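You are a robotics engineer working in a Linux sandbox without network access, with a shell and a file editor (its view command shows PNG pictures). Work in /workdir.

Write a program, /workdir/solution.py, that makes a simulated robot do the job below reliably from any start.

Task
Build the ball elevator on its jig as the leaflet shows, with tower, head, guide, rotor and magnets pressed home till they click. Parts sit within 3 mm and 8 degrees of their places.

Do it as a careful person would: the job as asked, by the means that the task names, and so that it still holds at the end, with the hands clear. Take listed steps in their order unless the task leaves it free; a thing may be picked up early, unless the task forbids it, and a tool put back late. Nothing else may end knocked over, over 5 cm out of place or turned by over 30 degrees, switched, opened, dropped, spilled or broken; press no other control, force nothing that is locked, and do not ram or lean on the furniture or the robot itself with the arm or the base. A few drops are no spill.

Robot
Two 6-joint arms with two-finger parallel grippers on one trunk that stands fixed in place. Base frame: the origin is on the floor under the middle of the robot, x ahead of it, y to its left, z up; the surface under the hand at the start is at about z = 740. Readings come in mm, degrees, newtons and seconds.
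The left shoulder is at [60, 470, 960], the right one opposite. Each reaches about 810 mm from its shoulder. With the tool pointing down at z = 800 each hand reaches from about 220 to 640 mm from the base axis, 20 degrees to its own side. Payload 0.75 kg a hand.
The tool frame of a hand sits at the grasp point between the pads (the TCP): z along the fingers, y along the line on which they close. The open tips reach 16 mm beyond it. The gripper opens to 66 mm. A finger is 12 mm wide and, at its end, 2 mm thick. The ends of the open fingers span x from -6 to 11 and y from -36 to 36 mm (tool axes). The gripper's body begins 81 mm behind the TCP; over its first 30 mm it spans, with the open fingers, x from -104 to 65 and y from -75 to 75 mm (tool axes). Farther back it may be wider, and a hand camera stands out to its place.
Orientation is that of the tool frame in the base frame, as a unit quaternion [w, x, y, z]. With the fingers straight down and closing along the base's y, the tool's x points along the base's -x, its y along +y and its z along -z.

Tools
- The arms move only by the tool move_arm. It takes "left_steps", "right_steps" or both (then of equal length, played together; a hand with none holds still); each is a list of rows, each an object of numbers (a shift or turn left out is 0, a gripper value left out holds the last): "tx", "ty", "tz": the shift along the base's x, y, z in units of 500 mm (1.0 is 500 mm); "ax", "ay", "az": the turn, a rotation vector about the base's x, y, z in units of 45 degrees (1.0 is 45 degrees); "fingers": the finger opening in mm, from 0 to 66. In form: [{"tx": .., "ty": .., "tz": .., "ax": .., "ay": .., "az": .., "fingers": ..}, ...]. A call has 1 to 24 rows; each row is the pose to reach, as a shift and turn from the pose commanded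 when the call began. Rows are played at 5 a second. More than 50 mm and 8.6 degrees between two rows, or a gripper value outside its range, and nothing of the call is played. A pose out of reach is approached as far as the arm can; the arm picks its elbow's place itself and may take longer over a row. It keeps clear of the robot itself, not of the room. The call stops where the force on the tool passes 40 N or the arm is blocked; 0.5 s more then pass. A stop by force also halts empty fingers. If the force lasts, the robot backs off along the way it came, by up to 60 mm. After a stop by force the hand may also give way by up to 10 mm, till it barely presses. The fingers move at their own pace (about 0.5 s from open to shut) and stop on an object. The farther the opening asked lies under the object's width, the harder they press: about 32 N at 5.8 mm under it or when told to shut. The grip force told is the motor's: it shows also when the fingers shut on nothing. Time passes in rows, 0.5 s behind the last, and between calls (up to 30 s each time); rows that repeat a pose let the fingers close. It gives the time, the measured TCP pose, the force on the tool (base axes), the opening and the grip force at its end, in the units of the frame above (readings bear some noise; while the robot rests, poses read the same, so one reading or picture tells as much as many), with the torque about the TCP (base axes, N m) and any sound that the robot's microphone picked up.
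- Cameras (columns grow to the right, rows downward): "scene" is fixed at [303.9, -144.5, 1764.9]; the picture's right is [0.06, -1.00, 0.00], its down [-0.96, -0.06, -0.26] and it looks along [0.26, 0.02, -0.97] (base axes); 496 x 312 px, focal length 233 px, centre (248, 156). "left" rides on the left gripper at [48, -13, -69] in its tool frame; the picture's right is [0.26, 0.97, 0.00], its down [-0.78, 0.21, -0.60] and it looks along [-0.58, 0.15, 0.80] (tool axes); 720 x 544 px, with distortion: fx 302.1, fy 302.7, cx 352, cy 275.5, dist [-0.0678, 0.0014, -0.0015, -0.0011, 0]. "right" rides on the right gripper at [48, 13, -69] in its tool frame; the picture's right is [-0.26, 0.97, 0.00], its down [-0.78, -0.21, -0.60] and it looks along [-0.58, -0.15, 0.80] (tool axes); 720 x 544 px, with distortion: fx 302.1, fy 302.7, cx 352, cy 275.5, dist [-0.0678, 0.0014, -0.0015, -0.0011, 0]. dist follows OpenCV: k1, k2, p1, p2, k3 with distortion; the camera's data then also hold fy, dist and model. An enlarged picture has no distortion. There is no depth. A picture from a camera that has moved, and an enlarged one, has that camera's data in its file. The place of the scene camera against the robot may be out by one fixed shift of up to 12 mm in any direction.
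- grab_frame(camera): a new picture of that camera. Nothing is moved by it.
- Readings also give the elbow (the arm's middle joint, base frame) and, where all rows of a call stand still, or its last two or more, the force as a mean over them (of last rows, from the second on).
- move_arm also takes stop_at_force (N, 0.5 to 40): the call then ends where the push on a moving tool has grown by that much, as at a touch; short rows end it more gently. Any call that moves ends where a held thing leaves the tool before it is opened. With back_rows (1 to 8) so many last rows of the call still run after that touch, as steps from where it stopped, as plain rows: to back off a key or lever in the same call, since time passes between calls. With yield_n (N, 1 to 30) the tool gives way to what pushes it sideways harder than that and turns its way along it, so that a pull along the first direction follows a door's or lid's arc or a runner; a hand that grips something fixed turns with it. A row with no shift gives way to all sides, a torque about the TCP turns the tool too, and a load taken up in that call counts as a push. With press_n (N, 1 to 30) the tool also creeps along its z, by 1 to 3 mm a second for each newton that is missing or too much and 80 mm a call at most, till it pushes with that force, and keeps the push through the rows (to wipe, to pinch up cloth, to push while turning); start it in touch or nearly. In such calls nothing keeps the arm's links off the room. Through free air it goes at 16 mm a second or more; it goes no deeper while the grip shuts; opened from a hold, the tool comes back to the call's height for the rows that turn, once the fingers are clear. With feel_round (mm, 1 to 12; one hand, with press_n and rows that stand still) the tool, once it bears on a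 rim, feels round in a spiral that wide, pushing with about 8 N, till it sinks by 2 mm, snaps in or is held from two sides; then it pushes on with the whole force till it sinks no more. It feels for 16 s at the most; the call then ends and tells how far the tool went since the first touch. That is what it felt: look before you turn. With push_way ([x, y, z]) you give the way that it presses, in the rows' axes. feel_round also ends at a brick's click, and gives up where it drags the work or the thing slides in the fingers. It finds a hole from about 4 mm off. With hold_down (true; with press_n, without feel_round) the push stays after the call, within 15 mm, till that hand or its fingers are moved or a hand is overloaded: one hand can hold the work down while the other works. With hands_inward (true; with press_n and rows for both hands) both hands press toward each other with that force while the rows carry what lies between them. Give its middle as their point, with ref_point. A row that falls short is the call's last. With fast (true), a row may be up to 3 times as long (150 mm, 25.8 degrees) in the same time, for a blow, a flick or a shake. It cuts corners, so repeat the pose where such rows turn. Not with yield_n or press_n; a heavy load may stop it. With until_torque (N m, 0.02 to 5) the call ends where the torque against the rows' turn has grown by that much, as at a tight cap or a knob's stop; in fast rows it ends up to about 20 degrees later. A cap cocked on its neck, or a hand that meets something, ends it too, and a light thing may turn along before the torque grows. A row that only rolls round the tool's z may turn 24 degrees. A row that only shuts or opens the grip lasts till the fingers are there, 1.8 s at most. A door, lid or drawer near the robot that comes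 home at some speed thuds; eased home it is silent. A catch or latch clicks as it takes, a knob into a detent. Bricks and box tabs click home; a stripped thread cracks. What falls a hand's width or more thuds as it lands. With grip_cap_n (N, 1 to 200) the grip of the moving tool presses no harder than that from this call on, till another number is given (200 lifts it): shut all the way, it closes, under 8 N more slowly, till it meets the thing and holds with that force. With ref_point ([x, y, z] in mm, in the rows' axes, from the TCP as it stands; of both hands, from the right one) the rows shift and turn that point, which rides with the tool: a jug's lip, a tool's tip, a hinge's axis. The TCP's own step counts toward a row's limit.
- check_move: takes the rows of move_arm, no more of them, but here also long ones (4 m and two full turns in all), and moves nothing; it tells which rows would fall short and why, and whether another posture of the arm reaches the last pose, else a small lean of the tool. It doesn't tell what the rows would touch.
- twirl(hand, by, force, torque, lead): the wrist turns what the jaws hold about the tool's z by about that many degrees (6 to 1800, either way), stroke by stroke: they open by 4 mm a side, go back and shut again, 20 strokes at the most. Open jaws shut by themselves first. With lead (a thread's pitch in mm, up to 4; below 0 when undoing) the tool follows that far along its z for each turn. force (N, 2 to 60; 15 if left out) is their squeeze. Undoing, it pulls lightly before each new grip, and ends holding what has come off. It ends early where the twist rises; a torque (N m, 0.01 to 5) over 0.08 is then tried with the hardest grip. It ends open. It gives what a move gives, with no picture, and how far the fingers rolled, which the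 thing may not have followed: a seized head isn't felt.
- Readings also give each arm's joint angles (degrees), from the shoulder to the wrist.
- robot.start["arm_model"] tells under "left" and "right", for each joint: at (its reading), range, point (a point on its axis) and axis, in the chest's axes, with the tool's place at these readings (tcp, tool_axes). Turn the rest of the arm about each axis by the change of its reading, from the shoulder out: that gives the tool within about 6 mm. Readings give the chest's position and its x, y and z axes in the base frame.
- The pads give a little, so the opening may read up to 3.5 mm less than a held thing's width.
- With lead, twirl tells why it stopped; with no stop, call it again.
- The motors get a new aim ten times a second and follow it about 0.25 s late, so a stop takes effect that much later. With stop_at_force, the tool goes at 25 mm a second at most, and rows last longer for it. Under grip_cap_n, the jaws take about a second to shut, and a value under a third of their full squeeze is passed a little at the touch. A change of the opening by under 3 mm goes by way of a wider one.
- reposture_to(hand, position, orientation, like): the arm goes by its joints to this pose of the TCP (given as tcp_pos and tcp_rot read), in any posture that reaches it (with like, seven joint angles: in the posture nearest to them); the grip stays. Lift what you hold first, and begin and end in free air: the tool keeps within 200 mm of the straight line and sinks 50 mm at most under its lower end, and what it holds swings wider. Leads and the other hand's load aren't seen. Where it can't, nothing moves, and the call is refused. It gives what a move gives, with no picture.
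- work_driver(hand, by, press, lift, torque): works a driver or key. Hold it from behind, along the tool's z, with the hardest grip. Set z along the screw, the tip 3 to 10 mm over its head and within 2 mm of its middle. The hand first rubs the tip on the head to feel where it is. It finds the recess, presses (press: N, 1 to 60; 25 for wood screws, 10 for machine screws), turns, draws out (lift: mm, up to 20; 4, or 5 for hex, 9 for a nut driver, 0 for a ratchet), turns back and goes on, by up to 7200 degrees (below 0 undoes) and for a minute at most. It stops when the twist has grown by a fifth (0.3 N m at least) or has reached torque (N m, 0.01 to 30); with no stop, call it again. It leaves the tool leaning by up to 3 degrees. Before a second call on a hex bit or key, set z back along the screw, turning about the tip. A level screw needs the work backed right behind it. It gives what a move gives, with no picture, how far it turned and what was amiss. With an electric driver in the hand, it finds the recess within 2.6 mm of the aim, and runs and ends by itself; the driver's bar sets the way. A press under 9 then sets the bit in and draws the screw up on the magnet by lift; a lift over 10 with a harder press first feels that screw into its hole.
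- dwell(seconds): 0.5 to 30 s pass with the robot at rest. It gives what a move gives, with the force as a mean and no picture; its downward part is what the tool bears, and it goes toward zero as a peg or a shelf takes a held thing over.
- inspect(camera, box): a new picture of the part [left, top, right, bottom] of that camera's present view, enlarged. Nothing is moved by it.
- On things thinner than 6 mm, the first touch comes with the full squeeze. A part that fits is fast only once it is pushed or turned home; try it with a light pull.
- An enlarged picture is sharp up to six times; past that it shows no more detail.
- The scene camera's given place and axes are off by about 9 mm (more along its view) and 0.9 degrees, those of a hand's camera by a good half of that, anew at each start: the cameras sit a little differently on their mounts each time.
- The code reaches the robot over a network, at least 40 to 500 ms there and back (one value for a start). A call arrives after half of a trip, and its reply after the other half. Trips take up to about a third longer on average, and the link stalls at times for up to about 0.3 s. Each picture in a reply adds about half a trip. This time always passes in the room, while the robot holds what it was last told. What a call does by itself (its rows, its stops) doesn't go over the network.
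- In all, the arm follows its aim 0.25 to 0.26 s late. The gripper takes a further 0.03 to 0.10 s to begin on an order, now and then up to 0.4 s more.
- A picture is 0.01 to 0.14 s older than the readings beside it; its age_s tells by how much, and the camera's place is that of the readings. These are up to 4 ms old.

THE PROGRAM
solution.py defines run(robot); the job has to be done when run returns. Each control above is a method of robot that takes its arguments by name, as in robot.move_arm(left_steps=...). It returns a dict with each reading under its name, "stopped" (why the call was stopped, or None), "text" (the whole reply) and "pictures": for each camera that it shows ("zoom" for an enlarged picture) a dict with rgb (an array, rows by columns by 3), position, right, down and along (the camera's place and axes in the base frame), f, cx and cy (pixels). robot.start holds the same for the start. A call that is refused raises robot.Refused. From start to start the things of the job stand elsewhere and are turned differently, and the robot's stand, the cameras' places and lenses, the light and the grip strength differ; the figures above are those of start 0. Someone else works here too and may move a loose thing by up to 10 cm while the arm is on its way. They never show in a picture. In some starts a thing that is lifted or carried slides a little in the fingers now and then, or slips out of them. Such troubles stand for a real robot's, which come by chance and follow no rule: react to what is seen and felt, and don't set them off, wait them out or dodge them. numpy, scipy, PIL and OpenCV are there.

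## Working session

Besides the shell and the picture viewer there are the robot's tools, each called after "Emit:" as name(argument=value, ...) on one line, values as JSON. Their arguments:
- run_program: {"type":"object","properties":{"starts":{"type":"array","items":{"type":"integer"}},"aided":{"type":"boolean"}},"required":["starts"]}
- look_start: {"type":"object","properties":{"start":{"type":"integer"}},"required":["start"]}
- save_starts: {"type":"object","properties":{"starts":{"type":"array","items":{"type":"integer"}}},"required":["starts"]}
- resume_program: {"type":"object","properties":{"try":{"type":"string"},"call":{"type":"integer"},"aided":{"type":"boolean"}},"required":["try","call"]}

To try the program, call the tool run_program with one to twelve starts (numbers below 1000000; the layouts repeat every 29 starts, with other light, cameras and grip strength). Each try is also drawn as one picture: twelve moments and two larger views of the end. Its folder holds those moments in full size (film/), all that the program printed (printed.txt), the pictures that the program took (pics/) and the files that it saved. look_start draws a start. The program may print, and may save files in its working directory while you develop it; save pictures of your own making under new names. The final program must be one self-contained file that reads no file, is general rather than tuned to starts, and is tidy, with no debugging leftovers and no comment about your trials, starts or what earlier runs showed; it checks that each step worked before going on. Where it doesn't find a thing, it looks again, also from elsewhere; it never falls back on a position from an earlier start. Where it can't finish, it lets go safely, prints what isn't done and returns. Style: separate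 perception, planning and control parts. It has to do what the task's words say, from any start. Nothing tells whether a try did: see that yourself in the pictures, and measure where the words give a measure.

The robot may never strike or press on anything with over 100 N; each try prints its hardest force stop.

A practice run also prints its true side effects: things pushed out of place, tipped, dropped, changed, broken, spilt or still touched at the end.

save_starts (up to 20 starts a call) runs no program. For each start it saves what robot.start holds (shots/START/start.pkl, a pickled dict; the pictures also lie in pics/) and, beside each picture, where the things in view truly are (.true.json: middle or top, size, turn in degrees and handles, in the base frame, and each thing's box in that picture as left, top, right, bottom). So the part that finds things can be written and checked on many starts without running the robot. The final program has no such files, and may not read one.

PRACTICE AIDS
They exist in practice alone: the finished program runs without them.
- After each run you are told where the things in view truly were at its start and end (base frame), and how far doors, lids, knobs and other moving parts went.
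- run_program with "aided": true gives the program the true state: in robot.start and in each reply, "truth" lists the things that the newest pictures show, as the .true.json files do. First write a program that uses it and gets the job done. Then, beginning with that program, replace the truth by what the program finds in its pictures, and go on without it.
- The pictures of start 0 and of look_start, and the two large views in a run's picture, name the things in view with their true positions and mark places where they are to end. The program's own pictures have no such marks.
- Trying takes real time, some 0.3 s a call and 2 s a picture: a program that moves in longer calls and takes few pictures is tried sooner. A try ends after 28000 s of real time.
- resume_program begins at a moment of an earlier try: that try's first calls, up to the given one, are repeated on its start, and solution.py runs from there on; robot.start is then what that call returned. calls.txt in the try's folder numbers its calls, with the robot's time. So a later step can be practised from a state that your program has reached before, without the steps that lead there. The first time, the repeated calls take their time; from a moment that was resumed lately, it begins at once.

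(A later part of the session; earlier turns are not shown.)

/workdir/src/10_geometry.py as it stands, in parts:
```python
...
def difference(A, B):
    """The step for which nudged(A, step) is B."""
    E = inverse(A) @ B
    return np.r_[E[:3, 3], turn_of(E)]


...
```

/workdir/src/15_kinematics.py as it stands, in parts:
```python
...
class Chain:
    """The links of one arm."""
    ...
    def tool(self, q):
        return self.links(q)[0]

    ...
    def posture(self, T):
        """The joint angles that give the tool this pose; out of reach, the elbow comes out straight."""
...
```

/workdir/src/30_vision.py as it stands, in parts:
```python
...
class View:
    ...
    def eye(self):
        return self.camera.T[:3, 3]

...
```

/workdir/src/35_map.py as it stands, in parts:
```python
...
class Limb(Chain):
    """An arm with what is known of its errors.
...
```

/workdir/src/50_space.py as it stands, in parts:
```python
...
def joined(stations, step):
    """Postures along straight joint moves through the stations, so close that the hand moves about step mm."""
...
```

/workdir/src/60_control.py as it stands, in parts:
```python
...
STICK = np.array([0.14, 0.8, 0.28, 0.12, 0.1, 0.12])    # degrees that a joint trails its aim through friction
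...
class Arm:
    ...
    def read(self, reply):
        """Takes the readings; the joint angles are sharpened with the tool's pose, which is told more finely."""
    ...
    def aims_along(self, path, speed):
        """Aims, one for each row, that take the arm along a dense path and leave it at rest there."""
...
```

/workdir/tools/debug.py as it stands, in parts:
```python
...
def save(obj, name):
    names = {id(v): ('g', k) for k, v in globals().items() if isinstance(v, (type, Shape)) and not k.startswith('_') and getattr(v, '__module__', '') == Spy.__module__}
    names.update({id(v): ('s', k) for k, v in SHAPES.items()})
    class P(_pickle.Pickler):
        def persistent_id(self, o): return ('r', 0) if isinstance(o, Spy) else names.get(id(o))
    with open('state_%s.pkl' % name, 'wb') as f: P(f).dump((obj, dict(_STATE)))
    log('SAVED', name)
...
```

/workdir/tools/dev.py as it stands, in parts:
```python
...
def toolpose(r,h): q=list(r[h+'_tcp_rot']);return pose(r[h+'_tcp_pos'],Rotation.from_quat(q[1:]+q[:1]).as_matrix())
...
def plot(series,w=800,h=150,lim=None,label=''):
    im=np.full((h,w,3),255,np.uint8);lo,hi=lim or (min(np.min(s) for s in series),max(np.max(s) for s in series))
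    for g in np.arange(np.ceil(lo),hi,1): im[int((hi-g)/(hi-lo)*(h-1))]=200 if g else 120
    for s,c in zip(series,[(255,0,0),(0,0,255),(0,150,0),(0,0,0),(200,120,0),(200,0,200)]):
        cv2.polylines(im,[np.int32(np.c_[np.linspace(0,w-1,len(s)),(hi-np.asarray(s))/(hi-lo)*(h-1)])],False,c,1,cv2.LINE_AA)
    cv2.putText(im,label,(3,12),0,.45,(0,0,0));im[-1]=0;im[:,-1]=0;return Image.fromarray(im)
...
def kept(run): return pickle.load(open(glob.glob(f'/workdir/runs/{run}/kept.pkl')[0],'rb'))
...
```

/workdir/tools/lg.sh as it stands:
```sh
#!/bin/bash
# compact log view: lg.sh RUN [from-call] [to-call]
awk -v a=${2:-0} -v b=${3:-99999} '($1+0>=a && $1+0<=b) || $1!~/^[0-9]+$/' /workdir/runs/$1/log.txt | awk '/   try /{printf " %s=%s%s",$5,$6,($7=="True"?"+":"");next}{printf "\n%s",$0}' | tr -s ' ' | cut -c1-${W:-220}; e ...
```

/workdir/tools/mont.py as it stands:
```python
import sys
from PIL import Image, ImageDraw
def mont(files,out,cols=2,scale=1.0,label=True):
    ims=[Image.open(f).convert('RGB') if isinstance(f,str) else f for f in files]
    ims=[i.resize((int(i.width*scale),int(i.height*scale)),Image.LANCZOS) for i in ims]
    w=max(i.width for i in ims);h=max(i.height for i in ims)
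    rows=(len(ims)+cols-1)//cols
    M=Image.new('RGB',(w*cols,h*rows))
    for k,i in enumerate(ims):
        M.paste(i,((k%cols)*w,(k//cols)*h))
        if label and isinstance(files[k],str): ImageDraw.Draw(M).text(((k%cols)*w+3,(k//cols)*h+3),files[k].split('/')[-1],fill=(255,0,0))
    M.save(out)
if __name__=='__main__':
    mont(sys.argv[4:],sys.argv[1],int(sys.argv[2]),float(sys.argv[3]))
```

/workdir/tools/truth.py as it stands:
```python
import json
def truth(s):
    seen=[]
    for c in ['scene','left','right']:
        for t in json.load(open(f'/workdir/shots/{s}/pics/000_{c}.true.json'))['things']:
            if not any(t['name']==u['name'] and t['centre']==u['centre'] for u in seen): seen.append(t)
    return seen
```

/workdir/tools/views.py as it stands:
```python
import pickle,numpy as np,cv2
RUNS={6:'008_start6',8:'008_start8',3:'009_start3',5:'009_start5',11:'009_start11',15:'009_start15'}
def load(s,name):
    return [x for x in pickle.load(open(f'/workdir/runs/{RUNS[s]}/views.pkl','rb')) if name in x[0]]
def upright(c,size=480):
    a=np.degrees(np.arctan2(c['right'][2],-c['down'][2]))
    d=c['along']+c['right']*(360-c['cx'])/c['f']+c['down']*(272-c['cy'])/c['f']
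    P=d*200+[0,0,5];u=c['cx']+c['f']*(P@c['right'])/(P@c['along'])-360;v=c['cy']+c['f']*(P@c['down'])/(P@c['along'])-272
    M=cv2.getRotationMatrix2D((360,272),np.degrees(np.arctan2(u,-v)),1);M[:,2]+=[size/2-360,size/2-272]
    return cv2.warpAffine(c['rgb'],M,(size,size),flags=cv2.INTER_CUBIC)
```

```bash
cd /workdir && cat exp/e4.py exp/e5.py exp/lib0.py | cut -c1-260; ls runs/01[0-4]_start0
```

```text
def run(robot):
    t0=time.time()
    A={h:Arm(robot,h) for h in('left','right')}
    T=list(robot.start['truth'])
    HOME=np.array([5,-25,110,0,70,0.])
    for h in A:
        gojoint(A[h],np.array([35,-15,95,0,60,0.]))
        T+=robot.grab_frame(camera=h)['truth']
        gojoint(A[h],HOME)
        T+=robot.grab_frame(camera=h)['truth']
    D={t['name']:t for t in T}
    leaf=D.get('ball elevator leaflet',dict(centre=[750,-60,873.],yaw=-90))
    jig=D['elevator jig']['centre'][0]
    want={523:['elevator jig','elevator tower','curved ball guide','three-armed rotor','gear motor'],
          544:['elevator foot','chute head','motor cover','curved ball guide','rod magnet'],
          539:['curved ball guide','motor cover','elevator tower','chute head'],464:['curved ball guide','three-armed rotor','elevator jig','gear motor'],460:['curved ball guide','rotor parts tray','elevator parts tray'],
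          568:['motor cover','chute head','curved ball guide','elevator tower']}[int(jig)]
    out=[]
    for n in want:
        t=D[n];P=np.array(t['centre']);h='left' if P[1]>0 else 'right';a=A[h]
        rad=np.linalg.norm(t['size'])/2
        Dist=max(200,rad*2.3)
        for az,el in [(0,85),(90,65),(270,65)]+[(az,38) for az in range(0,360,45)]:
            q=None
            for e in (el,el+12,el+24):
                if q is None: q=viewq(h,P,az,e,Dist,q6(a.r,h),leaf)
            if q is None: continue
            q0=q6(a.r,h)
            if min((fk(h,q0+(q-q0)*f)[0]+BODY@fk(h,q0+(q-q0)*f)[1].T)[:,2].min() for f in np.linspace(0,1,12))<830 or np.abs(q-q0).max()>60:
                up=np.array([0,-20,0,0,0,0]);gojoint(a,q0+up,0);gojoint(a,q+up,0)
            gojoint(a,q,4)
            c=dict(robot.start['pictures'][h]);R0=q2R(robot.start[h+'_tcp_rot'])
            for k in('right','down','along'): c[k]=a.R@R0.T@c[k]
            c['position']=a.p+a.R@CAMP[h]
            out.append((n,h,t,a.r,zoom(robot,h,c,P,min(6,272/302*Dist/(rad+16)))))
        gojoint(a,q6(a.r,h)+[0,-20,0,0,0,0],0);gojoint(a,HOME,0)
    pickle.dump(out,open('views.pkl','wb'))
    print(len(out),'leaf' ,leaf['centre'],time.time()-t0,time.process_time())
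import pickle
def run(robot):
    rng=np.random.default_rng(1);log=[]
    ch={h:Chain(h,[60,470*SIDE[h],960]) for h in HANDS}
    def tp(r,h): q=list(r[h+'_tcp_rot']);return pose(r[h+'_tcp_pos'],Rotation.from_quat(q[1:]+q[:1]).as_matrix())
    cmd={h:tp(robot.start,h) for h in HANDS};aim={h:ch[h].posture(cmd[h]) for h in HANDS}
    def note(kind,r): log.append((kind,dict(aim),{k:v for k,v in r.items() if k not in('pictures','arm_model')}))
    def play(paths,kind):
        kw={}
        for h in HANDS:
            rows=[dict(zip('tx ty tz ax ay az'.split(),map(float,np.r_[(T[:3,3]-cmd[h][:3,3])/500,turn_of(T@inverse(cmd[h]))/45]))) for T in ch[h].tool(paths[h])]
            kw[h+'_steps']=rows;aim[h]=np.array(paths[h][-1]);cmd[h]=ch[h].tool(aim[h])
        r=robot.move_arm(**kw);note(kind,r)
        if r['stopped']: print(r['stopped']);raise SystemExit
    def go(q):
        a=dict(aim);n=int(max(np.abs(q-a[h]).sum() for h in HANDS)/5)+1
        f=np.arange(1,n+1)[:,None]/n
        for i in range(0,n,24): play({h:a[h]+f[i:i+24]*(q-a[h]) for h in HANDS},'go')
    note('start',robot.start);note('dwell',robot.dwell(seconds=2))
    play({h:[aim[h]]*3 for h in HANDS},'still');print(log[-1][2]['text'])
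    band=np.array([.25,1.05,.55,.4,.3,.4])
    for q in([25,5,90,0,80,0],[35,30,60,30,70,60],[10,-10,110,-50,40,-80]):
        q=np.array(q,float);go(q)
        for s in(.5,.5,1,2,4): note('dwell',robot.dwell(seconds=s))
        for k in [0.3*i for i in range(1,11)]+[3-0.3*i for i in range(1,15)]: play({h:[q+band*k] for h in HANDS},'ramp')
        for i in range(14): d=band*rng.uniform(-2,2,6);play({h:[q+d]*int(rng.integers(1,4))*0+[q+d]*(1+i%3) for h in HANDS},'step')
        for i in range(8): d=band*rng.uniform(-2,2,6);play({h:[q+d]*3+[q] for h in HANDS},'pulse');log[-1][2]['pulse']=d
    pickle.dump(log,open('id.pkl','wb'))
import numpy as np, pickle, time
from scipy.spatial.transform import Rotation as Rot
np.set_printoptions(precision=2, suppress=True, linewidth=200)
def q2R(q): return Rot.from_quat([q[1],q[2],q[3],q[0]]).as_matrix()
def R2q(R):
    q=Rot.from_matrix(R).as_quat(); return [float(q[3]),float(q[0]),float(q[1]),float(q[2])]
def rot(ax,deg): return Rot.from_euler(ax,deg,degrees=True).as_matrix()
def rv(R): return Rot.from_matrix(R).as_rotvec(degrees=True)
DOWN=np.diag([-1.,1,-1])
class Arm:
    def __init__(s,robot,h):
        s.robot=robot;s.h=h;s.take(robot.start);s.cp=s.p.copy();s.cR=s.R.copy()
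    def take(s,r):
        s.r=r;s.p=np.array(r[s.h+'_tcp_pos']);s.R=q2R(r[s.h+'_tcp_rot']);s.q=np.array(r[s.h+'_joint angles']);s.F=np.array(r[s.h+'_contact_force']);s.w=r[s.h+'_gripper_width']
    def rows(s,p,R,step=40,dstep=7,hold=0,fingers=None,n=None):
        d=np.array(p,float)-s.cp;a=rv(R@s.cR.T)
        n=n or max(1,int(np.ceil(max(np.linalg.norm(d)/step,np.linalg.norm(a)/dstep))))
        return d,a,n
    def go(s,p=None,R=None,step=40,dstep=7,hold=0,fingers=None,**kw):
        p=s.cp if p is None else np.array(p,float);R=s.cR if R is None else R
        while True:
            d,a,n=s.rows(p,R,step,dstep)
            m=min(n,24-hold)
            rows=[]
            for i in list(range(1,m+1))+[m]*hold:
                f=i/n
                row=dict(zip(['tx','ty','tz','ax','ay','az'],map(float,np.r_[d*f/500,a*f/45])))
                if fingers is not None: row['fingers']=fingers
                rows.append(row)
            r=s.robot.move_arm(**{s.h+'_steps':rows},**kw)
            s.take(r)
            s.cp=s.cp+d*m/n;s.cR=Rot.from_rotvec(a*m/n,degrees=True).as_matrix()@s.cR
            if r['stopped']: print('STOP',r['stopped']);return r
            if m==n: return r
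def project(c,P):
    d=np.array(P,float)-c['position'];x=d@c['right']/(d@c['along']);y=d@c['down']/(d@c['along'])
    if 'dist' in c:
        k1,k2,p1,p2,k3=c['dist'];r2=x*x+y*y;g=1+k1*r2+k2*r2*r2
        x,y=x*g+2*p1*x*y+p2*(r2+2*x*x),y*g+p1*(r2+2*y*y)+2*p2*x*y
    return np.stack([c['cx']+c['f']*x,c['cy']+c.get('fy',c['f'])*y],-1)
def zoom(robot,h,c,P,z):
    u,v=project(c,P);W,H=c['rgb'].shape[1],c['rgb'].shape[0]
    w,hh=W/z/2,H/z/2
    u=np.clip(u,w,W-w);v=np.clip(v,hh,H-hh)
    return robot.inspect(camera=h,box=[int(round(u-w)),int(round(v-hh)),int(round(u+w)),int(round(v+hh))])['pictures']['zoom']
runs/010_start0:
calls.txt
film
film.png
id.pkl
pics
printed.txt
solution.py

runs/011_start0:
calls.txt
film
film.png
id.pkl
pics
printed.txt
solution.py

runs/012_start0:
calls.txt
film
film.png
pics
printed.txt
solution.py

runs/013_start0:
calls.txt
film
film.png
id.pkl
pics
printed.txt
solution.py

runs/014_start0:
calls.txt
film
film.png
id.pkl
pics
printed.txt
solution.py
```

```bash
cd /workdir && export OMP_NUM_THREADS=1 OPENBLAS_NUM_THREADS=1 && cat exp/e6.py | tail -22 | cut -c1-240; cat > tmp/t.py <<'E'
exec(open('/workdir/tools/dev.py').read())
L=pickle.load(open('runs/011_start0/id.pkl','rb'))
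import collections
print(collections.Counter(l[0] for l in L))
h='right';ch=Chain(h,[60,-470,960])
Q=np.array([ch.posture(toolpose(l[2],h)) for l in L]);A=np.array([l[1][h] for l in L])
idx=[i for i,l in enumerate(L) if l[0] not in('go','start')]
ims=[plot([Q[idx,j]-np.median(Q[idx,j]),A[idx,j]-np.median(A[idx,j])],1300,170,(-1.5,1.5) if j!=1 else (-3,3),str(j)) for j in range(6)]
im=Image.new('RGB',(1300,1020));[im.paste(m,(0,170*i)) for i,m in enumerate(ims)];im.save('tmp/a.png')
E
rm -f tmp/a.png; python3 tmp/t.py
```

```text
    ch={h:Chain(h,[60,470*SIDE[h],960]) for h in HANDS}
    def tp(r,h): q=list(r[h+'_tcp_rot']);return pose(r[h+'_tcp_pos'],Rotation.from_quat(q[1:]+q[:1]).as_matrix())
    cmd={h:tp(robot.start,h) for h in HANDS};aim={h:ch[h].posture(cmd[h]) for h in HANDS}
    def note(kind,r): log.append((kind,dict(aim),{k:v for k,v in r.items() if k not in('pictures','arm_model')}))
    def play(path,kind,h='right',**kw):
        rows=[dict(zip('tx ty tz ax ay az'.split(),map(float,np.round(np.r_[(T[:3,3]-cmd[h][:3,3])/500,turn_of(T@inverse(cmd[h]))/45],7)))) for T in ch[h].tool(path)]
        kw[h+'_steps']=rows;aim[h]=np.array(path[-1]);cmd[h]=ch[h].tool(aim[h])
        r=robot.move_arm(**kw);note(kind,r)
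        if r['stopped']: print(r['stopped']);cmd[h]=tp(r,h);aim[h]=ch[h].posture(cmd[h])
    def go(q):
        a=aim['right'];n=int(np.abs(q-a).sum()/5)+1
        f=np.arange(1,n+1)[:,None]/n
        for i in range(0,n,24): play(a+f[i:i+24]*(q-a),'go')
    q=np.array([35,30,70,0,80,30.]);go(q);note('dwell',robot.dwell(seconds=15))
    for i in range(25): play([q],'still1')
    for i in range(15): play([q]*8,'still8')
    for i in range(10): play([aim['left']],'other','left')
    T=ch['right'].tool(q)
    for i in range(25): play([ch['right'].posture(shift(z=-i-1)@T)],'down1')
    for i in range(15): play([ch['right'].posture(shift(z=-i-26)@T)],'stopf',stop_at_force=30)
    for i in range(12): play([ch['right'].posture(shift(z=z)@T) for z in(-10,10,10,0,-10,-20,-30,-40)],'repeat')
    pickle.dump(log,open('id.pkl','wb'))
Counter({'still1': 25, 'down1': 25, 'still8': 15, 'stopf': 15, 'repeat': 12, 'other': 10, 'go': 1, 'dwell': 1})
```

View /workdir/tmp/a.png

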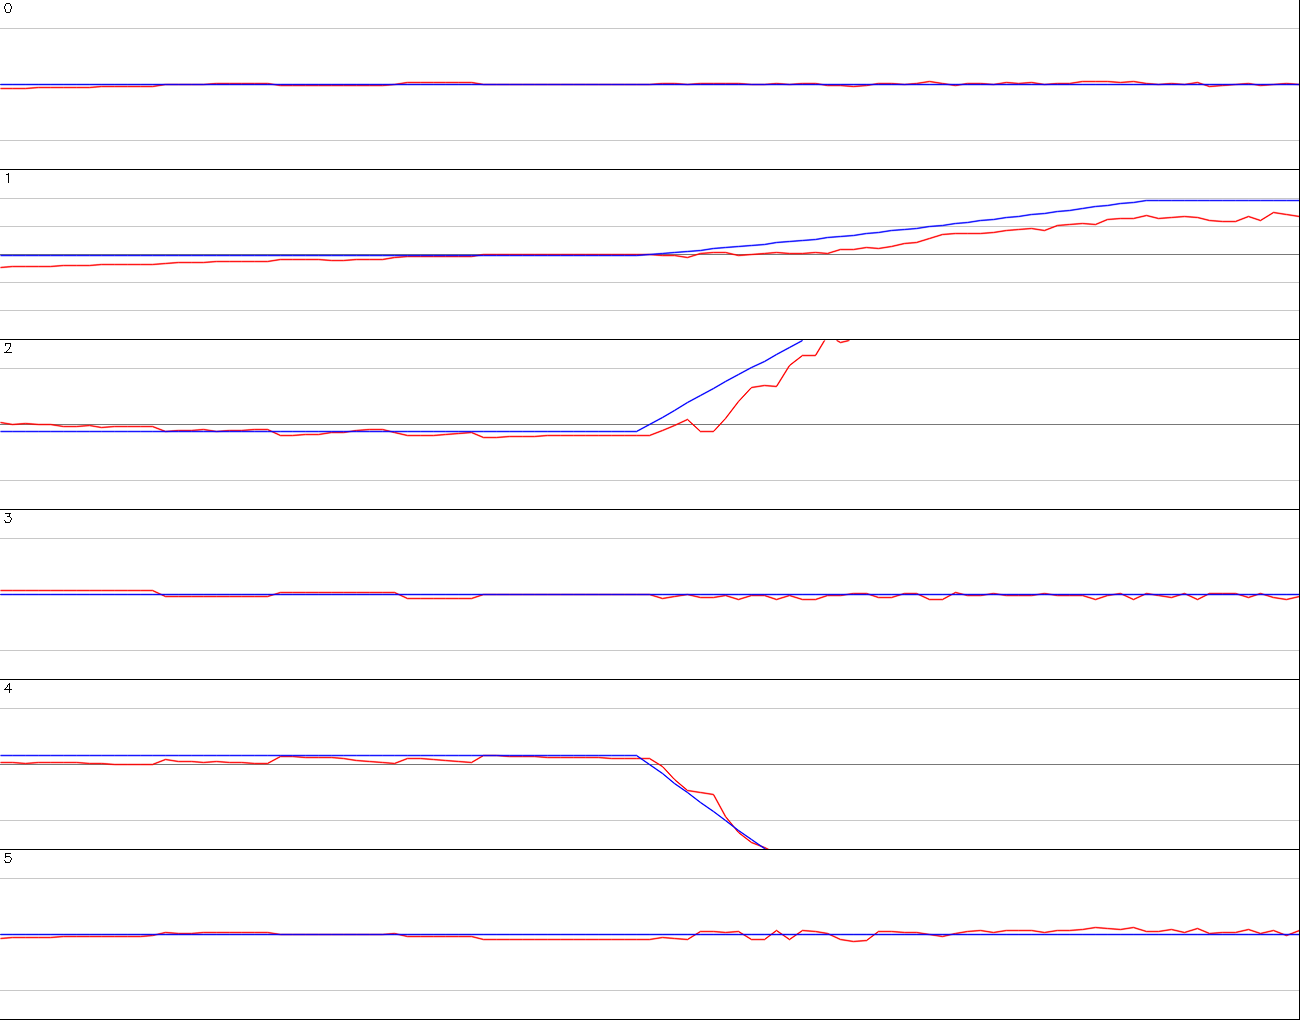

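```bash
cd /workdir && export OMP_NUM_THREADS=1 OPENBLAS_NUM_THREADS=1 && cat > tmp/t.py <<'E'
exec(open('/workdir/tools/dev.py').read())
L=pickle.load(open('runs/011_start0/id.pkl','rb'))
h='right';ch=Chain(h,[60,-470,960])
for i in list(range(10,16))+list(range(50,76)):
    l=L[i];q=np.delete(l[2][h+'_joint angles'],2)
    print(l[0],q,np.round(q-l[1][h],2),l[2][h+'_tcp_pos'],difference(ch.tool(q),toolpose(l[2],h)))
E
python3 tmp/t.py
```

```text
still1 [35.1 29.7 70.5 -0.2 80.  29.9] [ 0.1 -0.3  0.5 -0.2  0.  -0.1] [465.5, -186.1, 938.3] [-0.17 -0.14 -0.09 -0.04 -0.06  0.19]
still1 [35.1 29.7 70.5 -0.2 80.  29.9] [ 0.1 -0.3  0.5 -0.2  0.  -0.1] [465.5, -186.1, 938.3] [-0.17 -0.14 -0.09 -0.04 -0.06  0.19]
still1 [35.1 29.7 70.5 -0.2 80.  29.9] [ 0.1 -0.3  0.5 -0.2  0.  -0.1] [465.5, -186.1, 938.3] [-0.17 -0.14 -0.09 -0.04 -0.06  0.19]
still1 [35.1 29.7 70.5 -0.2 80.  29.9] [ 0.1 -0.3  0.5 -0.2  0.  -0.1] [465.5, -186.0, 938.2] [-0.18 -0.04  0.01 -0.04 -0.06  0.19]
still1 [35.1 29.7 70.5 -0.2 80.  29.9] [ 0.1 -0.3  0.5 -0.2  0.  -0.1] [465.5, -186.0, 938.2] [-0.18 -0.04  0.01  0.07 -0.06  0.19]
still1 [35.1 29.7 70.5 -0.2 80.  29.9] [ 0.1 -0.3  0.5 -0.2  0.  -0.1] [465.6, -186.0, 937.9] [-0.28 -0.05  0.31  0.07 -0.06  0.19]
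other [35.1 30.  70.4 -0.2 80.  30. ] [ 0.1  0.   0.4 -0.2  0.   0. ] [465.6, -185.9, 935.9] [-0.01 -0.11  0.23  0.08  0.   -0.02]
other [35.1 30.  70.4 -0.2 80.  30. ] [ 0.1  0.   0.4 -0.2  0.   0. ] [465.6, -185.9, 935.9] [-0.01 -0.11  0.23  0.08  0.   -0.02]
down1 [35.1 30.  70.4 -0.2 80.  30. ] [ 0.1  -0.04  0.27 -0.2   0.17  0.  ] [465.6, -185.9, 935.9] [-0.01 -0.11  0.23  0.08  0.   -0.02]
down1 [35.1 30.  70.5 -0.2 79.9 30. ] [ 0.1  -0.08  0.24 -0.2   0.24  0.  ] [465.7, -185.8, 935.8] [-0.2   0.03 -0.18  0.08 -0.11 -0.02]
down1 [35.1 30.  70.5 -0.2 79.7 30. ] [ 0.1  -0.12  0.11 -0.2   0.2   0.  ] [466.0, -185.5, 935.5] [ 0.08 -0.05  0.11  0.07 -0.06 -0.02]
down1 [35.1 30.  70.5 -0.2 79.6 30. ] [ 0.1  -0.16 -0.01 -0.2   0.27  0.  ] [466.3, -185.4, 935.4] [ 0.07 -0.15  0.21  0.01 -0.09 -0.02]
down1 [35.1 30.  70.6 -0.2 79.3 30. ] [ 0.1  -0.2  -0.04 -0.2   0.14  0.  ] [467.1, -184.8, 935.2] [-0.26  0.08 -0.1   0.12 -0.03  0.09]
down1 [35.1 30.  70.6 -0.2 79.3 30. ] [ 0.1  -0.24 -0.16 -0.2   0.3   0.  ] [467.2, -184.8, 934.9] [-0.36  0.07  0.2   0.12 -0.03  0.09]
down1 [35.1 30.  70.8 -0.2 79.  30. ] [ 0.1  -0.28 -0.09 -0.2   0.17  0.  ] [467.4, -184.6, 933.8] [-0.44  0.17  0.27  0.06 -0.07  0.09]
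down1 [35.1 30.1 70.9 -0.2 78.8 30. ] [ 0.1  -0.22 -0.11 -0.2   0.13  0.  ] [467.3, -184.9, 933.2] [-0.14 -0.22 -0.51  0.07 -0.18  0.09]
down1 [35.1 30.1 71.2 -0.3 78.6 30. ] [ 0.1  -0.27  0.07 -0.3   0.1   0.  ] [466.8, -185.1, 931.7] [-0.02  0.24 -0.55 -0.07 -0.1   0.  ]
down1 [35.1 30.1 71.3 -0.3 78.5 30. ] [ 0.1  -0.31  0.05 -0.3   0.16  0.  ] [466.9, -185.1, 931.1] [-0.21  0.29 -0.47 -0.07 -0.1   0.  ]
down1 [35.1 30.1 71.3 -0.3 78.3 30. ] [ 0.1  -0.35 -0.08 -0.3   0.13  0.  ] [467.3, -184.8, 930.9] [-0.03  0.2  -0.26  0.03 -0.05  0.12]
down1 [35.1 30.1 71.6 -0.3 78.2 30. ] [ 0.1  -0.4   0.1  -0.3   0.19  0.  ] [466.6, -185.3, 929.3] [-0.16  0.27 -0.2  -0.07 -0.1   0.  ]
down1 [35.1 30.1 71.7 -0.3 77.9 30. ] [ 0.1  -0.44  0.09 -0.3   0.06  0.  ] [466.7, -185.2, 928.4] [ 0.24  0.07  0.18  0.03 -0.05  0.12]
down1 [35.1 30.1 71.8 -0.3 77.8 30. ] [ 0.1  -0.49  0.07 -0.3   0.12  0.  ] [466.9, -185.2, 928.0] [-0.05  0.1   0.07  0.03 -0.05  0.12]
down1 [35.1 30.1 72.1 -0.3 77.6 30. ] [ 0.1  -0.53  0.25 -0.3   0.08  0.  ] [466.2, -185.7, 926.3] [ 0.1   0.    0.23 -0.02 -0.02  0.12]
down1 [35.1 30.1 72.1 -0.3 77.4 30. ] [ 0.1  -0.58  0.13 -0.3   0.05  0.  ] [466.6, -185.4, 926.1] [ 0.28 -0.08  0.44  0.08  0.15  0.01]
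down1 [35.1 30.2 72.1 -0.3 77.3 30. ] [ 0.1  -0.53  0.02 -0.3   0.11  0.  ] [467.1, -185.2, 925.5] [ 0.02 -0.07  0.17 -0.03  0.03  0.01]
down1 [35.1 30.2 72.3 -0.3 77.1 30. ] [ 0.1  -0.58  0.1  -0.3   0.07  0.  ] [467.0, -185.0, 924.5] [-0.1   0.25  0.15 -0.03  0.03  0.01]
down1 [35.1 30.2 72.3 -0.3 77.  30. ] [ 0.1  -0.62 -0.01 -0.3   0.13  0.  ] [467.1, -184.9, 924.0] [0.1  0.16 0.65 0.02 0.01 0.12]
down1 [35.1 30.3 72.5 -0.3 76.7 30. ] [ 0.1  -0.57  0.08 -0.3  -0.    0.  ] [467.1, -184.9, 922.7] [0.14 0.13 0.07 0.02 0.01 0.12]
down1 [35.1 30.4 72.6 -0.3 76.6 30. ] [ 0.1  -0.52  0.07 -0.3   0.06  0.  ] [467.0, -184.8, 921.4] [ 0.07  0.33 -0.01 -0.03  0.03  0.12]
down1 [35.1 30.4 72.7 -0.3 76.5 30. ] [ 0.1  -0.57  0.05 -0.3   0.12  0.  ] [466.9, -184.8, 920.9] [ 0.07  0.4  -0.02 -0.03  0.03  0.13]
down1 [35.1 30.6 72.8 -0.3 76.3 30. ] [ 0.1  -0.42  0.04 -0.3   0.08  0.  ] [467.0, -184.7, 919.0] [ 0.04  0.45 -0.36  0.03 -0.05  0.01]
down1 [35.1 30.7 72.8 -0.3 76.2 30. ] [ 0.1  -0.37 -0.07 -0.3   0.14  0.  ] [467.4, -184.7, 917.9] [-0.12  0.27 -0.13  0.03 -0.05  0.01]
```

```bash
cd /workdir && export OMP_NUM_THREADS=1 OPENBLAS_NUM_THREADS=1 && cat > tmp/t.py <<'E'
exec(open('/workdir/tools/dev.py').read())
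from scipy.optimize import least_squares
class A(Arm):
    def __init__(s): s.limb=Limb('right',[60,-470,960],np.eye(4))
    def resting_aim(s,p): return p
a=A()
for run in ('018_start2','018_start5'):
    rec=kept(run)['rec'];off=np.zeros(6);seq=[]
    for q0,g,q,aim in rec:
        rows=a.aims_along(joined([q0,g],5),190)+off
        seq.append((q0,rows,q));off=off-0.35*np.clip(q-g,-3,3)
    for j in (0,1,2,3,4):
        def sim(p):
            band,tau,o,tf,creep=p;out=[];last=None
            for q0,rows,q in seq:
                r=np.r_[rows[0,j] if last is None else last,rows[:,j]];last=r[-1]
                t=np.arange(0,len(rows)*.2+.5,.02);u=np.interp(t,np.arange(len(r))*.2,r)+o
                x=q0[j];f=u[0]
                for v in u:
                    f+=(v-f)*(1-np.exp(-.02/tf));e=f-x
                    x+=(e-min(max(e,-band),band))*(1-np.exp(-.02/tau))+e*creep*.02
                out.append(x-q[j])
            return np.array(out[4:])
        r=least_squares(sim,[STICK[j],.15,0,.1,.03],bounds=([0,.01,-3,.01,0],[3,2,3,1,2]),max_nfev=25)
        print(run,j,r.x,'rms',r.fun.std().round(3),'raw',np.std([(q-g)[j] for _,g,q,_ in rec]).round(3))
E
python3 tmp/t.py
```

```text
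018_start2 0 [0.16 0.02 0.01 0.01 0.1 ] rms 0.04 raw 0.048
018_start2 1 [1.23 0.11 0.23 0.04 0.07] rms 0.114 raw 0.321
018_start2 2 [ 0.42  0.07 -0.05  0.03  0.56] rms 0.176 raw 0.174
018_start2 3 [ 0.01  1.31 -0.04  0.15  0.87] rms 0.093 raw 0.103
018_start2 4 [ 0.12  0.15 -0.05  0.01  0.65] rms 0.159 raw 0.165
018_start5 0 [ 0.11  0.18 -0.07  0.01  0.08] rms 0.051 raw 0.047
018_start5 1 [ 3.  2. -3.  1.  0.] rms 5.381 raw 0.991
018_start5 2 [3. 2. 3. 1. 0.] rms 11.164 raw 1.557
018_start5 3 [0.05 0.33 0.12 0.01 0.  ] rms 0.068 raw 0.08
018_start5 4 [ 3.  2. -3.  1.  0.] rms 5.665 raw 0.821
```

```bash
cd /workdir && export OMP_NUM_THREADS=1 OPENBLAS_NUM_THREADS=1 && tools/lg.sh 018_start5 165 300 | cut -c1-200 | head -40
```

```text
 167 328 30 poses foot [0.92 0.44 0.19 0.14]
 167 328 30 pinpoint foot 0.92 True [307.51 30.3 740. ] rise -0.82
 167 328 30 missing []
 167 328 30 SAVED survey
 172 340 30 step [-20.97 -24.32 -4.49] [-20.94 -24.49 -5.11] [-23.5 -27.86 -23.37] [-24.49 -28.98 -25.26]
 176 346 30 step [-23.7 -28.09 -22.52] [-20.37 -25.16 1.01] [-23.46 -28.24 -24.85] [-21.93 -26.53 -13.31]
 180 351 30 step [-24.58 -29.37 -16.68] [-20.83 -26.24 3.91] [-24.09 -29.23 -18.87] [-22.46 -27.07 -4.91]
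 184 357 30 step [-20.41 -25.53 -16.77] [-19.43 -22.88 -2.61] [-21.28 -26.06 -16.75] [-18.27 -22.07 4.72]
 188 363 31 step [-16.06 -20.47 2.22] [-19.34 -24.23 -17.58] [-20.83 -24.96 -21.07] [-16.97 -20.1 4.73]
 192 369 31 step [-20.29 -25.22 -8.5 ] [-21.02 -26.11 -7.31] [-22.32 -27.18 -9.43] [-21.58 -25.81 0.08]
 196 375 31 step [-19.92 -24.34 0.58] [-23.79 -28.24 -19.52] [-23.78 -27.74 -20.79] [-21.88 -26.23 1.24]
 200 381 31 step [-18.67 -22.97 3.78] [-22.68 -27.27 -21.31] [-22.9 -27.96 -20.42] [-21.19 -25.73 -13.87]
 204 387 31 step [-20.97 -25.81 -8.35] [-20.78 -25.52 -10.66] [-22.27 -27.28 -13.99] [-17.7 -21.55 16.44]
 208 392 31 step [-20.12 -21.09 -8.55] [-20.82 -23.84 -16.58] [-17.52 -22.06 -4.82] [-17.66 -22.39 2.65]
 212 398 31 step [-16.48 -19.11 10.49] [-18.33 -22.69 -3.28] [-17.31 -21.71 0.43] [-19.44 -24.27 -19.53]
 216 404 31 step [-25.35 -31.26 -23.45] [-23.98 -28.71 -13.1 ] [-20.72 -25.43 6.69] [-22.01 -26.66 -12.15]
 220 410 31 step [-19.66 -23.51 -12.19] [-18.47 -21.4 8.56] [-20.94 -26.01 -17.84] [-19.25 -23.64 -8.57]
 224 416 31 step [-20.91 -25.65 -13.61] [-19.26 -22.24 9.85] [-18.19 -22.58 -1.15] [-17.43 -21.05 8.39]
 228 421 31 step [-20.67 -24.93 1.87] [-23.64 -27.48 -23.59] [-20.48 -25.57 5.86] [-21.84 -25.31 -9.44]
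 232 427 31 step [-19.06 -22.59 6.34] [-22.71 -28.9 -23.48] [-20.49 -25.06 4.29] [-21.77 -26.46 -19.55]
 236 432 31 step [-21.32 -24.84 0.9 ] [-22.16 -28.54 -7.46] [-22.11 -27.15 -3.85] [-24.49 -29.95 -27.2 ]
 240 438 31 step [-22.28 -26.8 -19.01] [-20.92 -27.16 -13.75] [-23.31 -28.66 -13.49] [-24.71 -29.81 -18.62]
 244 444 31 step [-19.6 -23.39 0.64] [-20.91 -25.14 -10.08] [-22.8 -27.55 -15.34] [-20.65 -24.96 -17.08]
 248 450 31 step [-17.03 -21.36 9.54] [-16.02 -19.52 9.14] [-17.94 -20.84 -0.17] [-19.94 -24.02 -8.82]
 252 456 31 step [-19.34 -23.94 -4.44] [-20.27 -24.29 -19.84] [-17.34 -21.58 -3.38] [-18.14 -21.24 3.53]
 256 461 31 step [-20.29 -24.09 -4.48] [-20.39 -24.42 -6.21] [-16.4 -20.05 4.8 ] [-20.09 -24.8 -18.33]
 260 467 31 step [-23.72 -29.09 -15.63] [-23.92 -29.49 -17.34] [-21.83 -25.49 4.33] [-20.15 -24.33 6.87]
 264 473 31 step [-18.81 -24.24 -13.88] [-18.41 -22.97 5.15] [-20.95 -25.85 -21.62] [-20.51 -25.05 -10. ]
 268 479 31 step [-18.17 -20.39 13.01] [-17.98 -22.8 3.05] [-18.57 -22.6 -0.34] [-17.82 -22.32 2.76]
 272 485 31 step [-18.75 -22.92 -14.32] [-22.41 -26.27 -26.16] [-19.27 -23.48 -9.5 ] [-18.17 -22.09 2.43]
 276 490 31 step [-21.76 -25.81 1.85] [-21.42 -25.97 -6.98] [-21.36 -25.66 -2.76] [-20.28 -24.07 1.97]
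 280 496 31 step [-17.64 -22.95 -9.93] [-21.47 -25.49 -23.18] [-19.75 -23.67 -4.64] [-15.6 -18.44 10.66]
 284 502 31 step [-19.66 -24.25 -9.77] [-18.6 -22.37 1.87] [-18.97 -22.79 -4.26] [-17.78 -21.72 0.28]
 288 508 31 step [-20.51 -26.42 -14.05] [-22.42 -26.73 -1.44] [-23.17 -27.63 -10.46] [-23.78 -28.86 -22.31]
```

```bash
cd /workdir && tail -16 exp/e7.py | cut -c1-250; tail -12 exp/e8.py | cut -c1-250; for r in 012 013 014; do echo == $r; head -30 runs/${r}_start0/printed.txt | cut -c1-200; done
```

```text
    for i in range(12): play([C.posture(shift(z=0.12)@T@turn(Z*0.01*(1+i)))]*6,'tinyR')
    for i in range(4,30):
        play([C.posture(shift(z=-4*i)@T)],'touch')
        if log[-1][2]['right_tcp_pos'][2]>cmd['right'][2,3]+9: break
    q=C.posture(tp(log[-1][2],'right'));K=np.array([.75,2,2,1,.6,.2])
    def lead(F,M=(0,0,0)):
        R=C.tool(q)[:3,:3];J=C.rates(q);return (J[:3].T@(np.array(F)@R)/1000/RAD+J[3:].T@(np.array(M)@R))/K
    for F in(0,2,4,6,8,10): play([q+lead([0,0,-F])]*6,'press')
    for j,d in((0,2),(2,1),(3,1),(4,1.5)):
        for s in(1,-1): play([q+lead([0,0,-8])+np.eye(6)[j]*d*s*.5]*6,f'j{j}')
    play([q+lead([0,0,-5])]*6,'press')
    T=C.tool(q)
    for d in range(10,60,15):
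        q=C.posture(shift(x=d)@T);play([q+lead([0,0,-3])]*6,'drag')
    play([C.posture(shift(z=z)@C.tool(q)) for z in(0,30,60,90,120)],'up')
    pickle.dump(log,open('id.pkl','wb'))
    print(robot.check_move(left_steps=[dict(tx=.02,az=.1)]))
    q0={h:aim[h].copy() for h in HANDS}
    try:
        for i in range(26):
            while True:
                q=rng.uniform([-10,-25,40,-100,10,-150],[42,45,125,100,95,150])
                T=ch['left'].tool(aim['left']+np.linspace(0,1,9)[:,None]*(q-aim['left']))
                if T[:,2,3].min()>900 and T[:,0,3].max()<560 and T[3:,1,3].min()>90 and T[-1,2,2]<0.1: break
            go(q);play({h:[q+np.array([0,1.5,.6,0,0,0])*k for k in(1,1,-.8,-.8,.5,.5,0)] for h in HANDS},'at')
            if i==12:
                for k in range(3): go(np.array([40,10,80,0,90,40.])+k);note('home',robot.dwell(seconds=1))
    finally: pickle.dump(log,open('id.pkl','wb'))
== 012
stopped in row 16 (right hand): the force on the tool changed by as much as was asked; the commanded pose now lies on the row's line, as far along as the tool got
stopped in row 3 (right hand): the force on the tool passed its limit at 43 N (the readings are from after the stop); the commanded pose is now the measured one
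Traceback (most recent call last):
  File "solution.py", line 368, in run
    for F in(5,10,15,20,25): play([q+lead([0,0,-F])]*6,'press')
                             ~~~~^^^^^^^^^^^^^^^^^^^^^^^^^^^^^^
  File "solution.py", line 355, in play
    r=robot.move_arm(**kw);note(kind,r)
Refused: row 1 steps farther than a row can; nothing moved
== 013
== 014
{'stopped': None, 'text': 'every row is in reach', 'every row is in reach': '', 'truth': [{'name': 'elevator jig', 'centre': [367.0, -129.0, 747.0], 'size': [150.0, 110.0, 14.0], 'yaw': -178.0, 'tilt'
```

```bash
cd /workdir && cat tools/layouts.py tools/truth.py | cut -c1-260; rm -f tmp/a.png; python3 tools/layouts.py; ls tmp
```

```text
exec(open('/workdir/tools/dev.py').read())
ims=[]
for s in range(19):
    im=np.full((270,430,3),235,np.uint8);k=1/3
    def px(p): p=np.atleast_2d(p);return np.c_[200-p[:,1]*k,310-p[:,0]*k].astype(np.int32)
    T=sorted(truth(s),key=lambda t:-t['size'][0]*t['size'][1])
    for t in T:
        n=t['name'];sx,sy=t['size'][:2]
        if t['tilt']>45: sx=t['size'][2]
        c={'elevator jig':(40,80,220),'elevator parts tray':(120,120,120),'rotor parts tray':(255,255,255),'rod magnet':(255,0,0),'gear motor':(200,150,0),'ball elevator leaflet':(230,200,200)}.get(n,(0,180,0) if n in('motor cover','curved ball guide','three-a
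        P=pose(t['centre'])@turn(Z*t['yaw'])
        cv2.fillPoly(im,[px(apply(P,[[-sx/2,-sy/2,0],[sx/2,-sy/2,0],[sx/2,sy/2,0],[-sx/2,sy/2,0]]))],c)
        if n=='elevator jig':
            a=px(apply(P,[[0,0,0],[-130,0,0]]));cv2.arrowedLine(im,tuple(a[0]),tuple(a[1]),(255,0,255),2);print(s,t['centre'][:2],t['yaw'],end=' | ')
    for y in(470,-470): cv2.circle(im,tuple(px([60,y])[0]),int(580*k),(150,150,150))
    cv2.putText(im,str(s),(5,20),0,.6,(0,0,0));im[-1]=0;im[:,-1]=0;ims.append(Image.fromarray(im))
mont(ims,'tmp/a.png',4,1)
import json
def truth(s):
    seen=[]
    for c in ['scene','left','right']:
        for t in json.load(open(f'/workdir/shots/{s}/pics/000_{c}.true.json'))['things']:
            if not any(t['name']==u['name'] and t['centre']==u['centre'] for u in seen): seen.append(t)
    return seen
0 [367.0, -129.0] -178.0 | 1 [557.0, -22.0] -21.0 | 2 [424.0, -82.0] 15.0 | 3 [523.0, 2.0] -133.0 | 4 [329.0, -53.0] 108.0 | 5 [460.0, 10.0] -81.0 | 6 [544.0, 32.0] 2.0 | 7 [602.0, -115.0] -12.0 | 8 [568.0, -97.0] -6.0 | 9 [527.0, 19.0] -164.0 | 10 [468.0, -75.0] -153.0 | 11 [539.0, -13.0] -78.0 | 12 [610.0, -78.0] -95.0 | 13 [367.0, -54.0] 29.0 | 14 [454.0, -145.0] 9.0 | 15 [464.0, 20.0] -100.0 | 16 [475.0, -5.0] -90.0 | 17 [475.0, -5.0] -90.0 | 18 [326.0, -190.0] -53.0 | a.png
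b.png
cal2.pkl
cal3.pkl
fingerposes.pkl
furn0.pkl
furn1.pkl
furn2.pkl
furn3.pkl
furn4.pkl
furn5.pkl
furn6.pkl
furn7.pkl
furn8.pkl
furn9.pkl
m_cover.png
m_dark.png
m_foot.png
m_guide.png
m_head.png
m_jig.png
m_magnet.png
m_motor.png
m_rotor.png
m_tower.png
m_white.png
o1.txt
poses_cover.pkl
poses_dark.pkl
poses_foot.pkl
poses_guide.pkl
poses_head.pkl
poses_jig.pkl
poses_magnet.pkl
poses_motor.pkl
poses_rotor.pkl
poses_tower.pkl
poses_white.pkl
ps.txt
t.py
```

View /workdir/tmp/a.png

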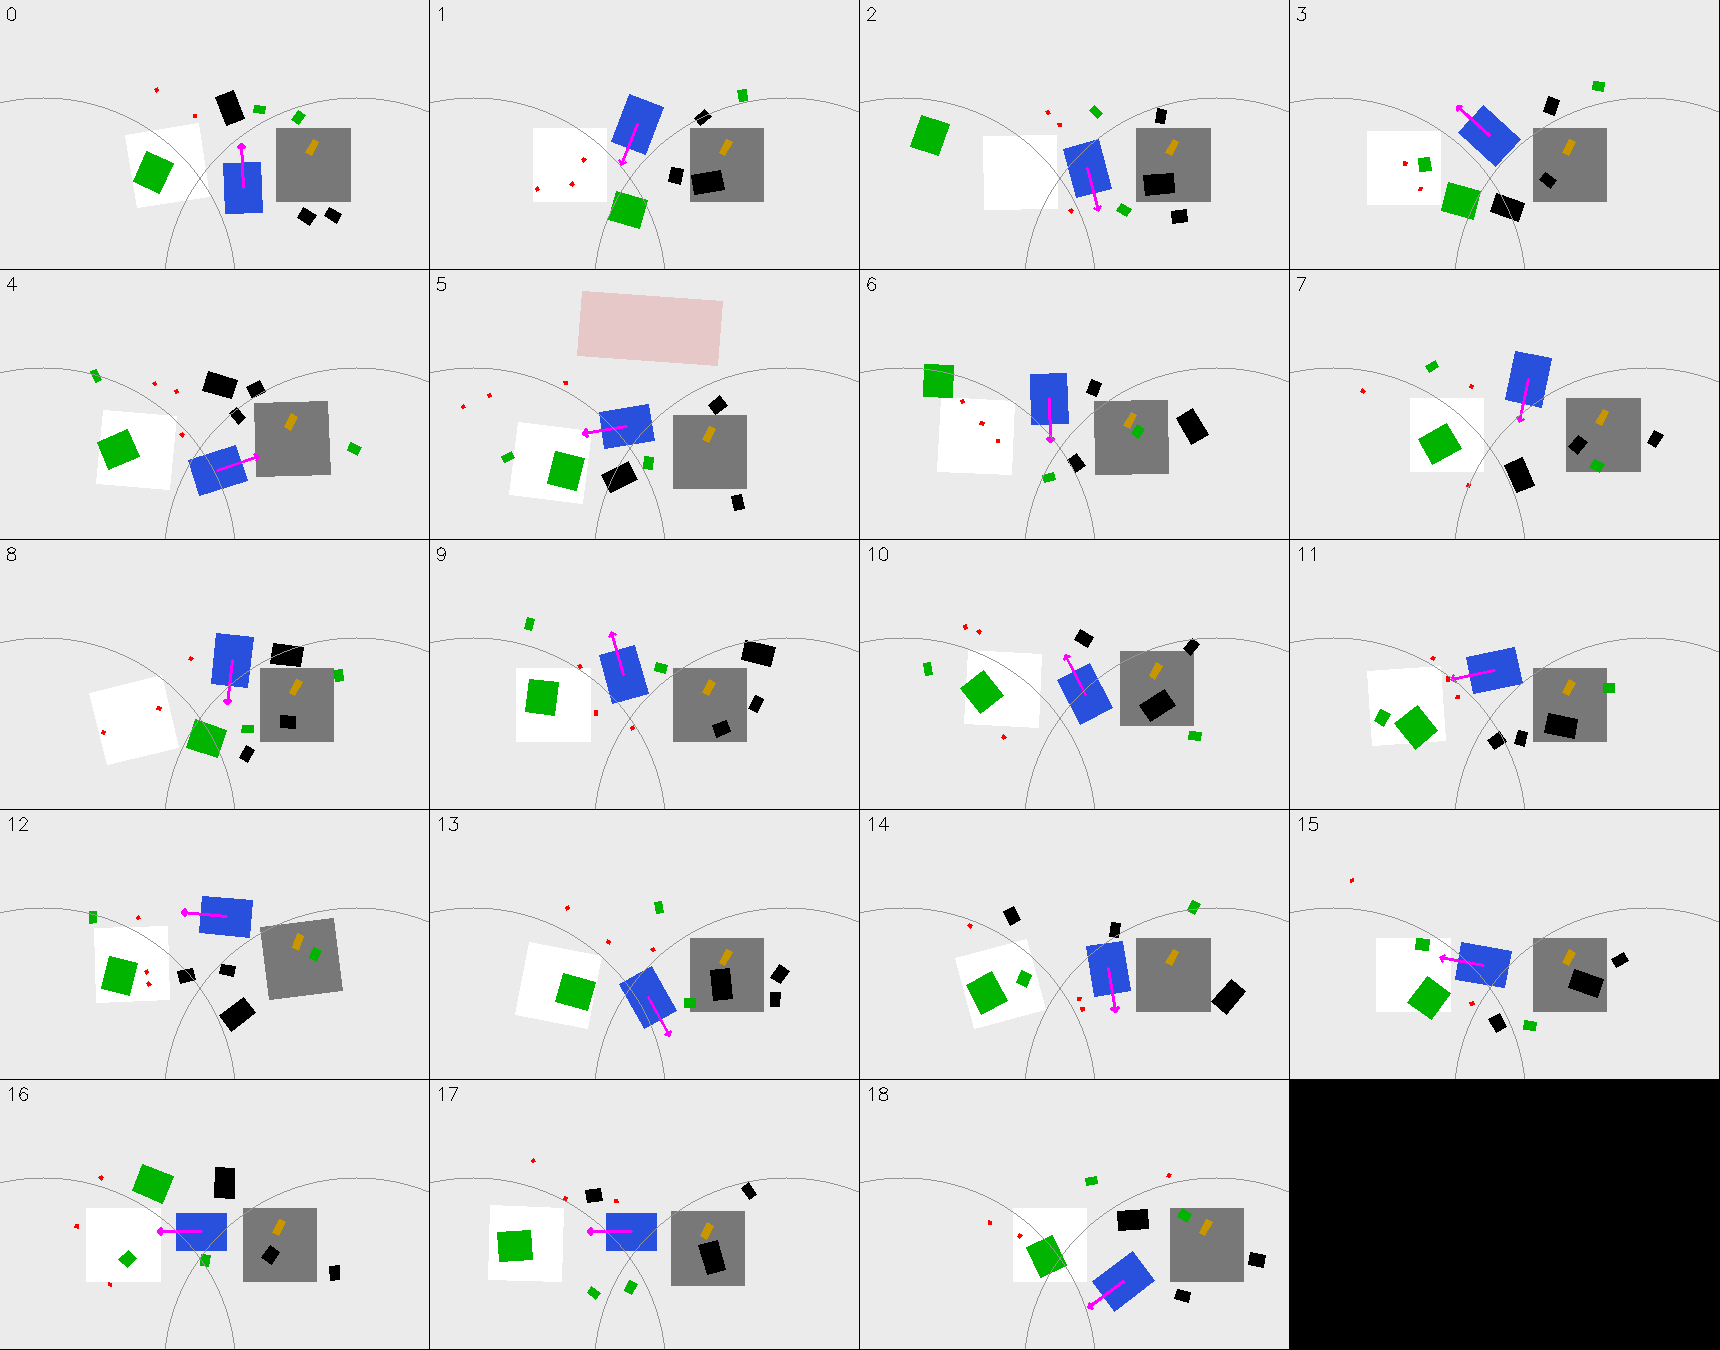

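```bash
cd /workdir && export OMP_NUM_THREADS=1 && cat > tmp/t.py <<'E'
exec(open('/workdir/tools/dev.py').read())
L=pickle.load(open('runs/013_start0/id.pkl','rb'))
h='right'
for l in L[-24:]:
    print(l[0],l[2][h+'_tcp_pos'],l[2][h+'_contact_force'],l[2].get(h+'_mean force'),[ (t['centre'],t['yaw']) for t in l[2].get('truth',[]) if 'jig' in t['name']])
E
python3 tmp/t.py
```

```text
touch [366.3, -129.7, 767.2] [0.7, 1.4, 3.0] None [([367.0, -129.0, 747.0], -178.0)]
touch [366.5, -129.4, 763.1] [2.2, 1.3, 5.4] None [([367.0, -129.0, 747.0], -178.0)]
touch [366.7, -129.4, 763.0] [-1.5, -2.1, 13.9] None [([367.0, -129.0, 747.0], -178.0)]
touch [366.8, -129.4, 763.0] [-2.8, -4.8, 21.3] None [([367.0, -129.0, 747.0], -178.0)]
press [366.4, -129.4, 763.1] [5.1, 5.6, 6.7] [4.76, 4.63, 6.76] [([367.0, -129.0, 747.0], -178.0)]
press [365.9, -130.2, 763.4] [0.1, 0.8, 1.1] [3.17, 3.86, 6.54] [([367.0, -129.0, 747.0], -178.0)]
press [365.6, -130.6, 763.4] [4.9, 5.0, 7.2] [4.64, 4.84, 8.24] [([367.0, -129.0, 747.0], -178.0)]
press [365.7, -130.6, 763.3] [4.0, 3.7, 13.2] [3.11, 3.46, 13.53] [([367.0, -129.0, 747.0], -178.0)]
press [365.6, -130.7, 763.3] [6.0, 6.8, 15.5] [6.0, 6.85, 16.18] [([367.0, -129.0, 747.0], -178.0)]
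press [365.7, -130.7, 763.2] [7.5, 7.8, 22.0] [7.47, 8.11, 20.27] [([367.0, -129.0, 747.0], -178.0)]
j0 [365.5, -130.4, 763.3] [6.8, 0.7, 14.4] [6.67, 1.7, 14.95] [([367.0, -129.0, 747.0], -178.0)]
j0 [365.6, -131.2, 763.2] [1.2, 8.0, 13.9] [1.65, 7.47, 13.8] [([367.0, -129.0, 747.0], -178.0)]
j2 [365.3, -131.4, 763.3] [8.2, 8.7, 15.1] [7.61, 9.03, 15.96] [([367.0, -129.0, 747.0], -178.0)]
j2 [365.2, -131.5, 763.2] [0.1, 0.0, 13.9] [0.22, 0.11, 13.2] [([367.0, -129.0, 747.0], -178.0)]
j3 [365.2, -131.6, 763.2] [4.8, 4.9, 16.5] [5.1, 4.89, 16.07] [([367.0, -129.0, 747.0], -178.0)]
j3 [365.2, -131.5, 763.3] [1.3, 4.1, 16.5] [2.41, 4.12, 16.06] [([367.0, -129.0, 747.0], -178.0)]
j4 [364.4, -132.2, 763.4] [5.5, 6.1, 14.0] [4.97, 5.45, 13.95] [([367.0, -129.0, 747.0], -178.0)]
j4 [364.6, -132.2, 763.3] [2.5, 1.9, 21.5] [1.72, 1.54, 20.3] [([367.0, -129.0, 747.0], -178.0)]
press [364.1, -132.6, 763.3] [-0.4, -0.2, 8.1] [-0.23, -0.45, 9.0] [([367.0, -129.0, 747.0], -178.0)]
drag [367.8, -131.3, 763.2] [-10.8, -6.6, 9.9] [-9.79, -6.31, 11.51] [([367.0, -129.0, 747.0], -178.0)]
drag [381.0, -130.8, 763.2] [-9.1, -3.5, 10.2] [-10.6, -4.89, 11.64] [([367.0, -129.0, 747.0], -178.0)]
drag [395.2, -129.6, 763.4] [-8.4, -3.3, 10.0] [-10.22, -4.44, 11.45] [([367.0, -129.0, 747.0], -178.0)]
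drag [409.6, -129.4, 763.3] [-11.9, -4.7, 11.1] [-11.12, -4.51, 11.44] [([367.0, -129.0, 747.0], -178.0)]
up [415.2, -133.4, 863.1] [-1.0, -1.3, -3.2] None [([367.0, -129.0, 747.0], -178.0)]
```

```bash
cd /workdir && python3 -c "
from PIL import Image
ims=[Image.open(f'runs/{r}_start0/film.png').crop((0,600,640,1000)) for r in('012','013','014')]
im=Image.new('RGB',(1920,400));[im.paste(m,(640*i,0)) for i,m in enumerate(ims)];im.save('tmp/a.png')"
```

```text
(no output)
```

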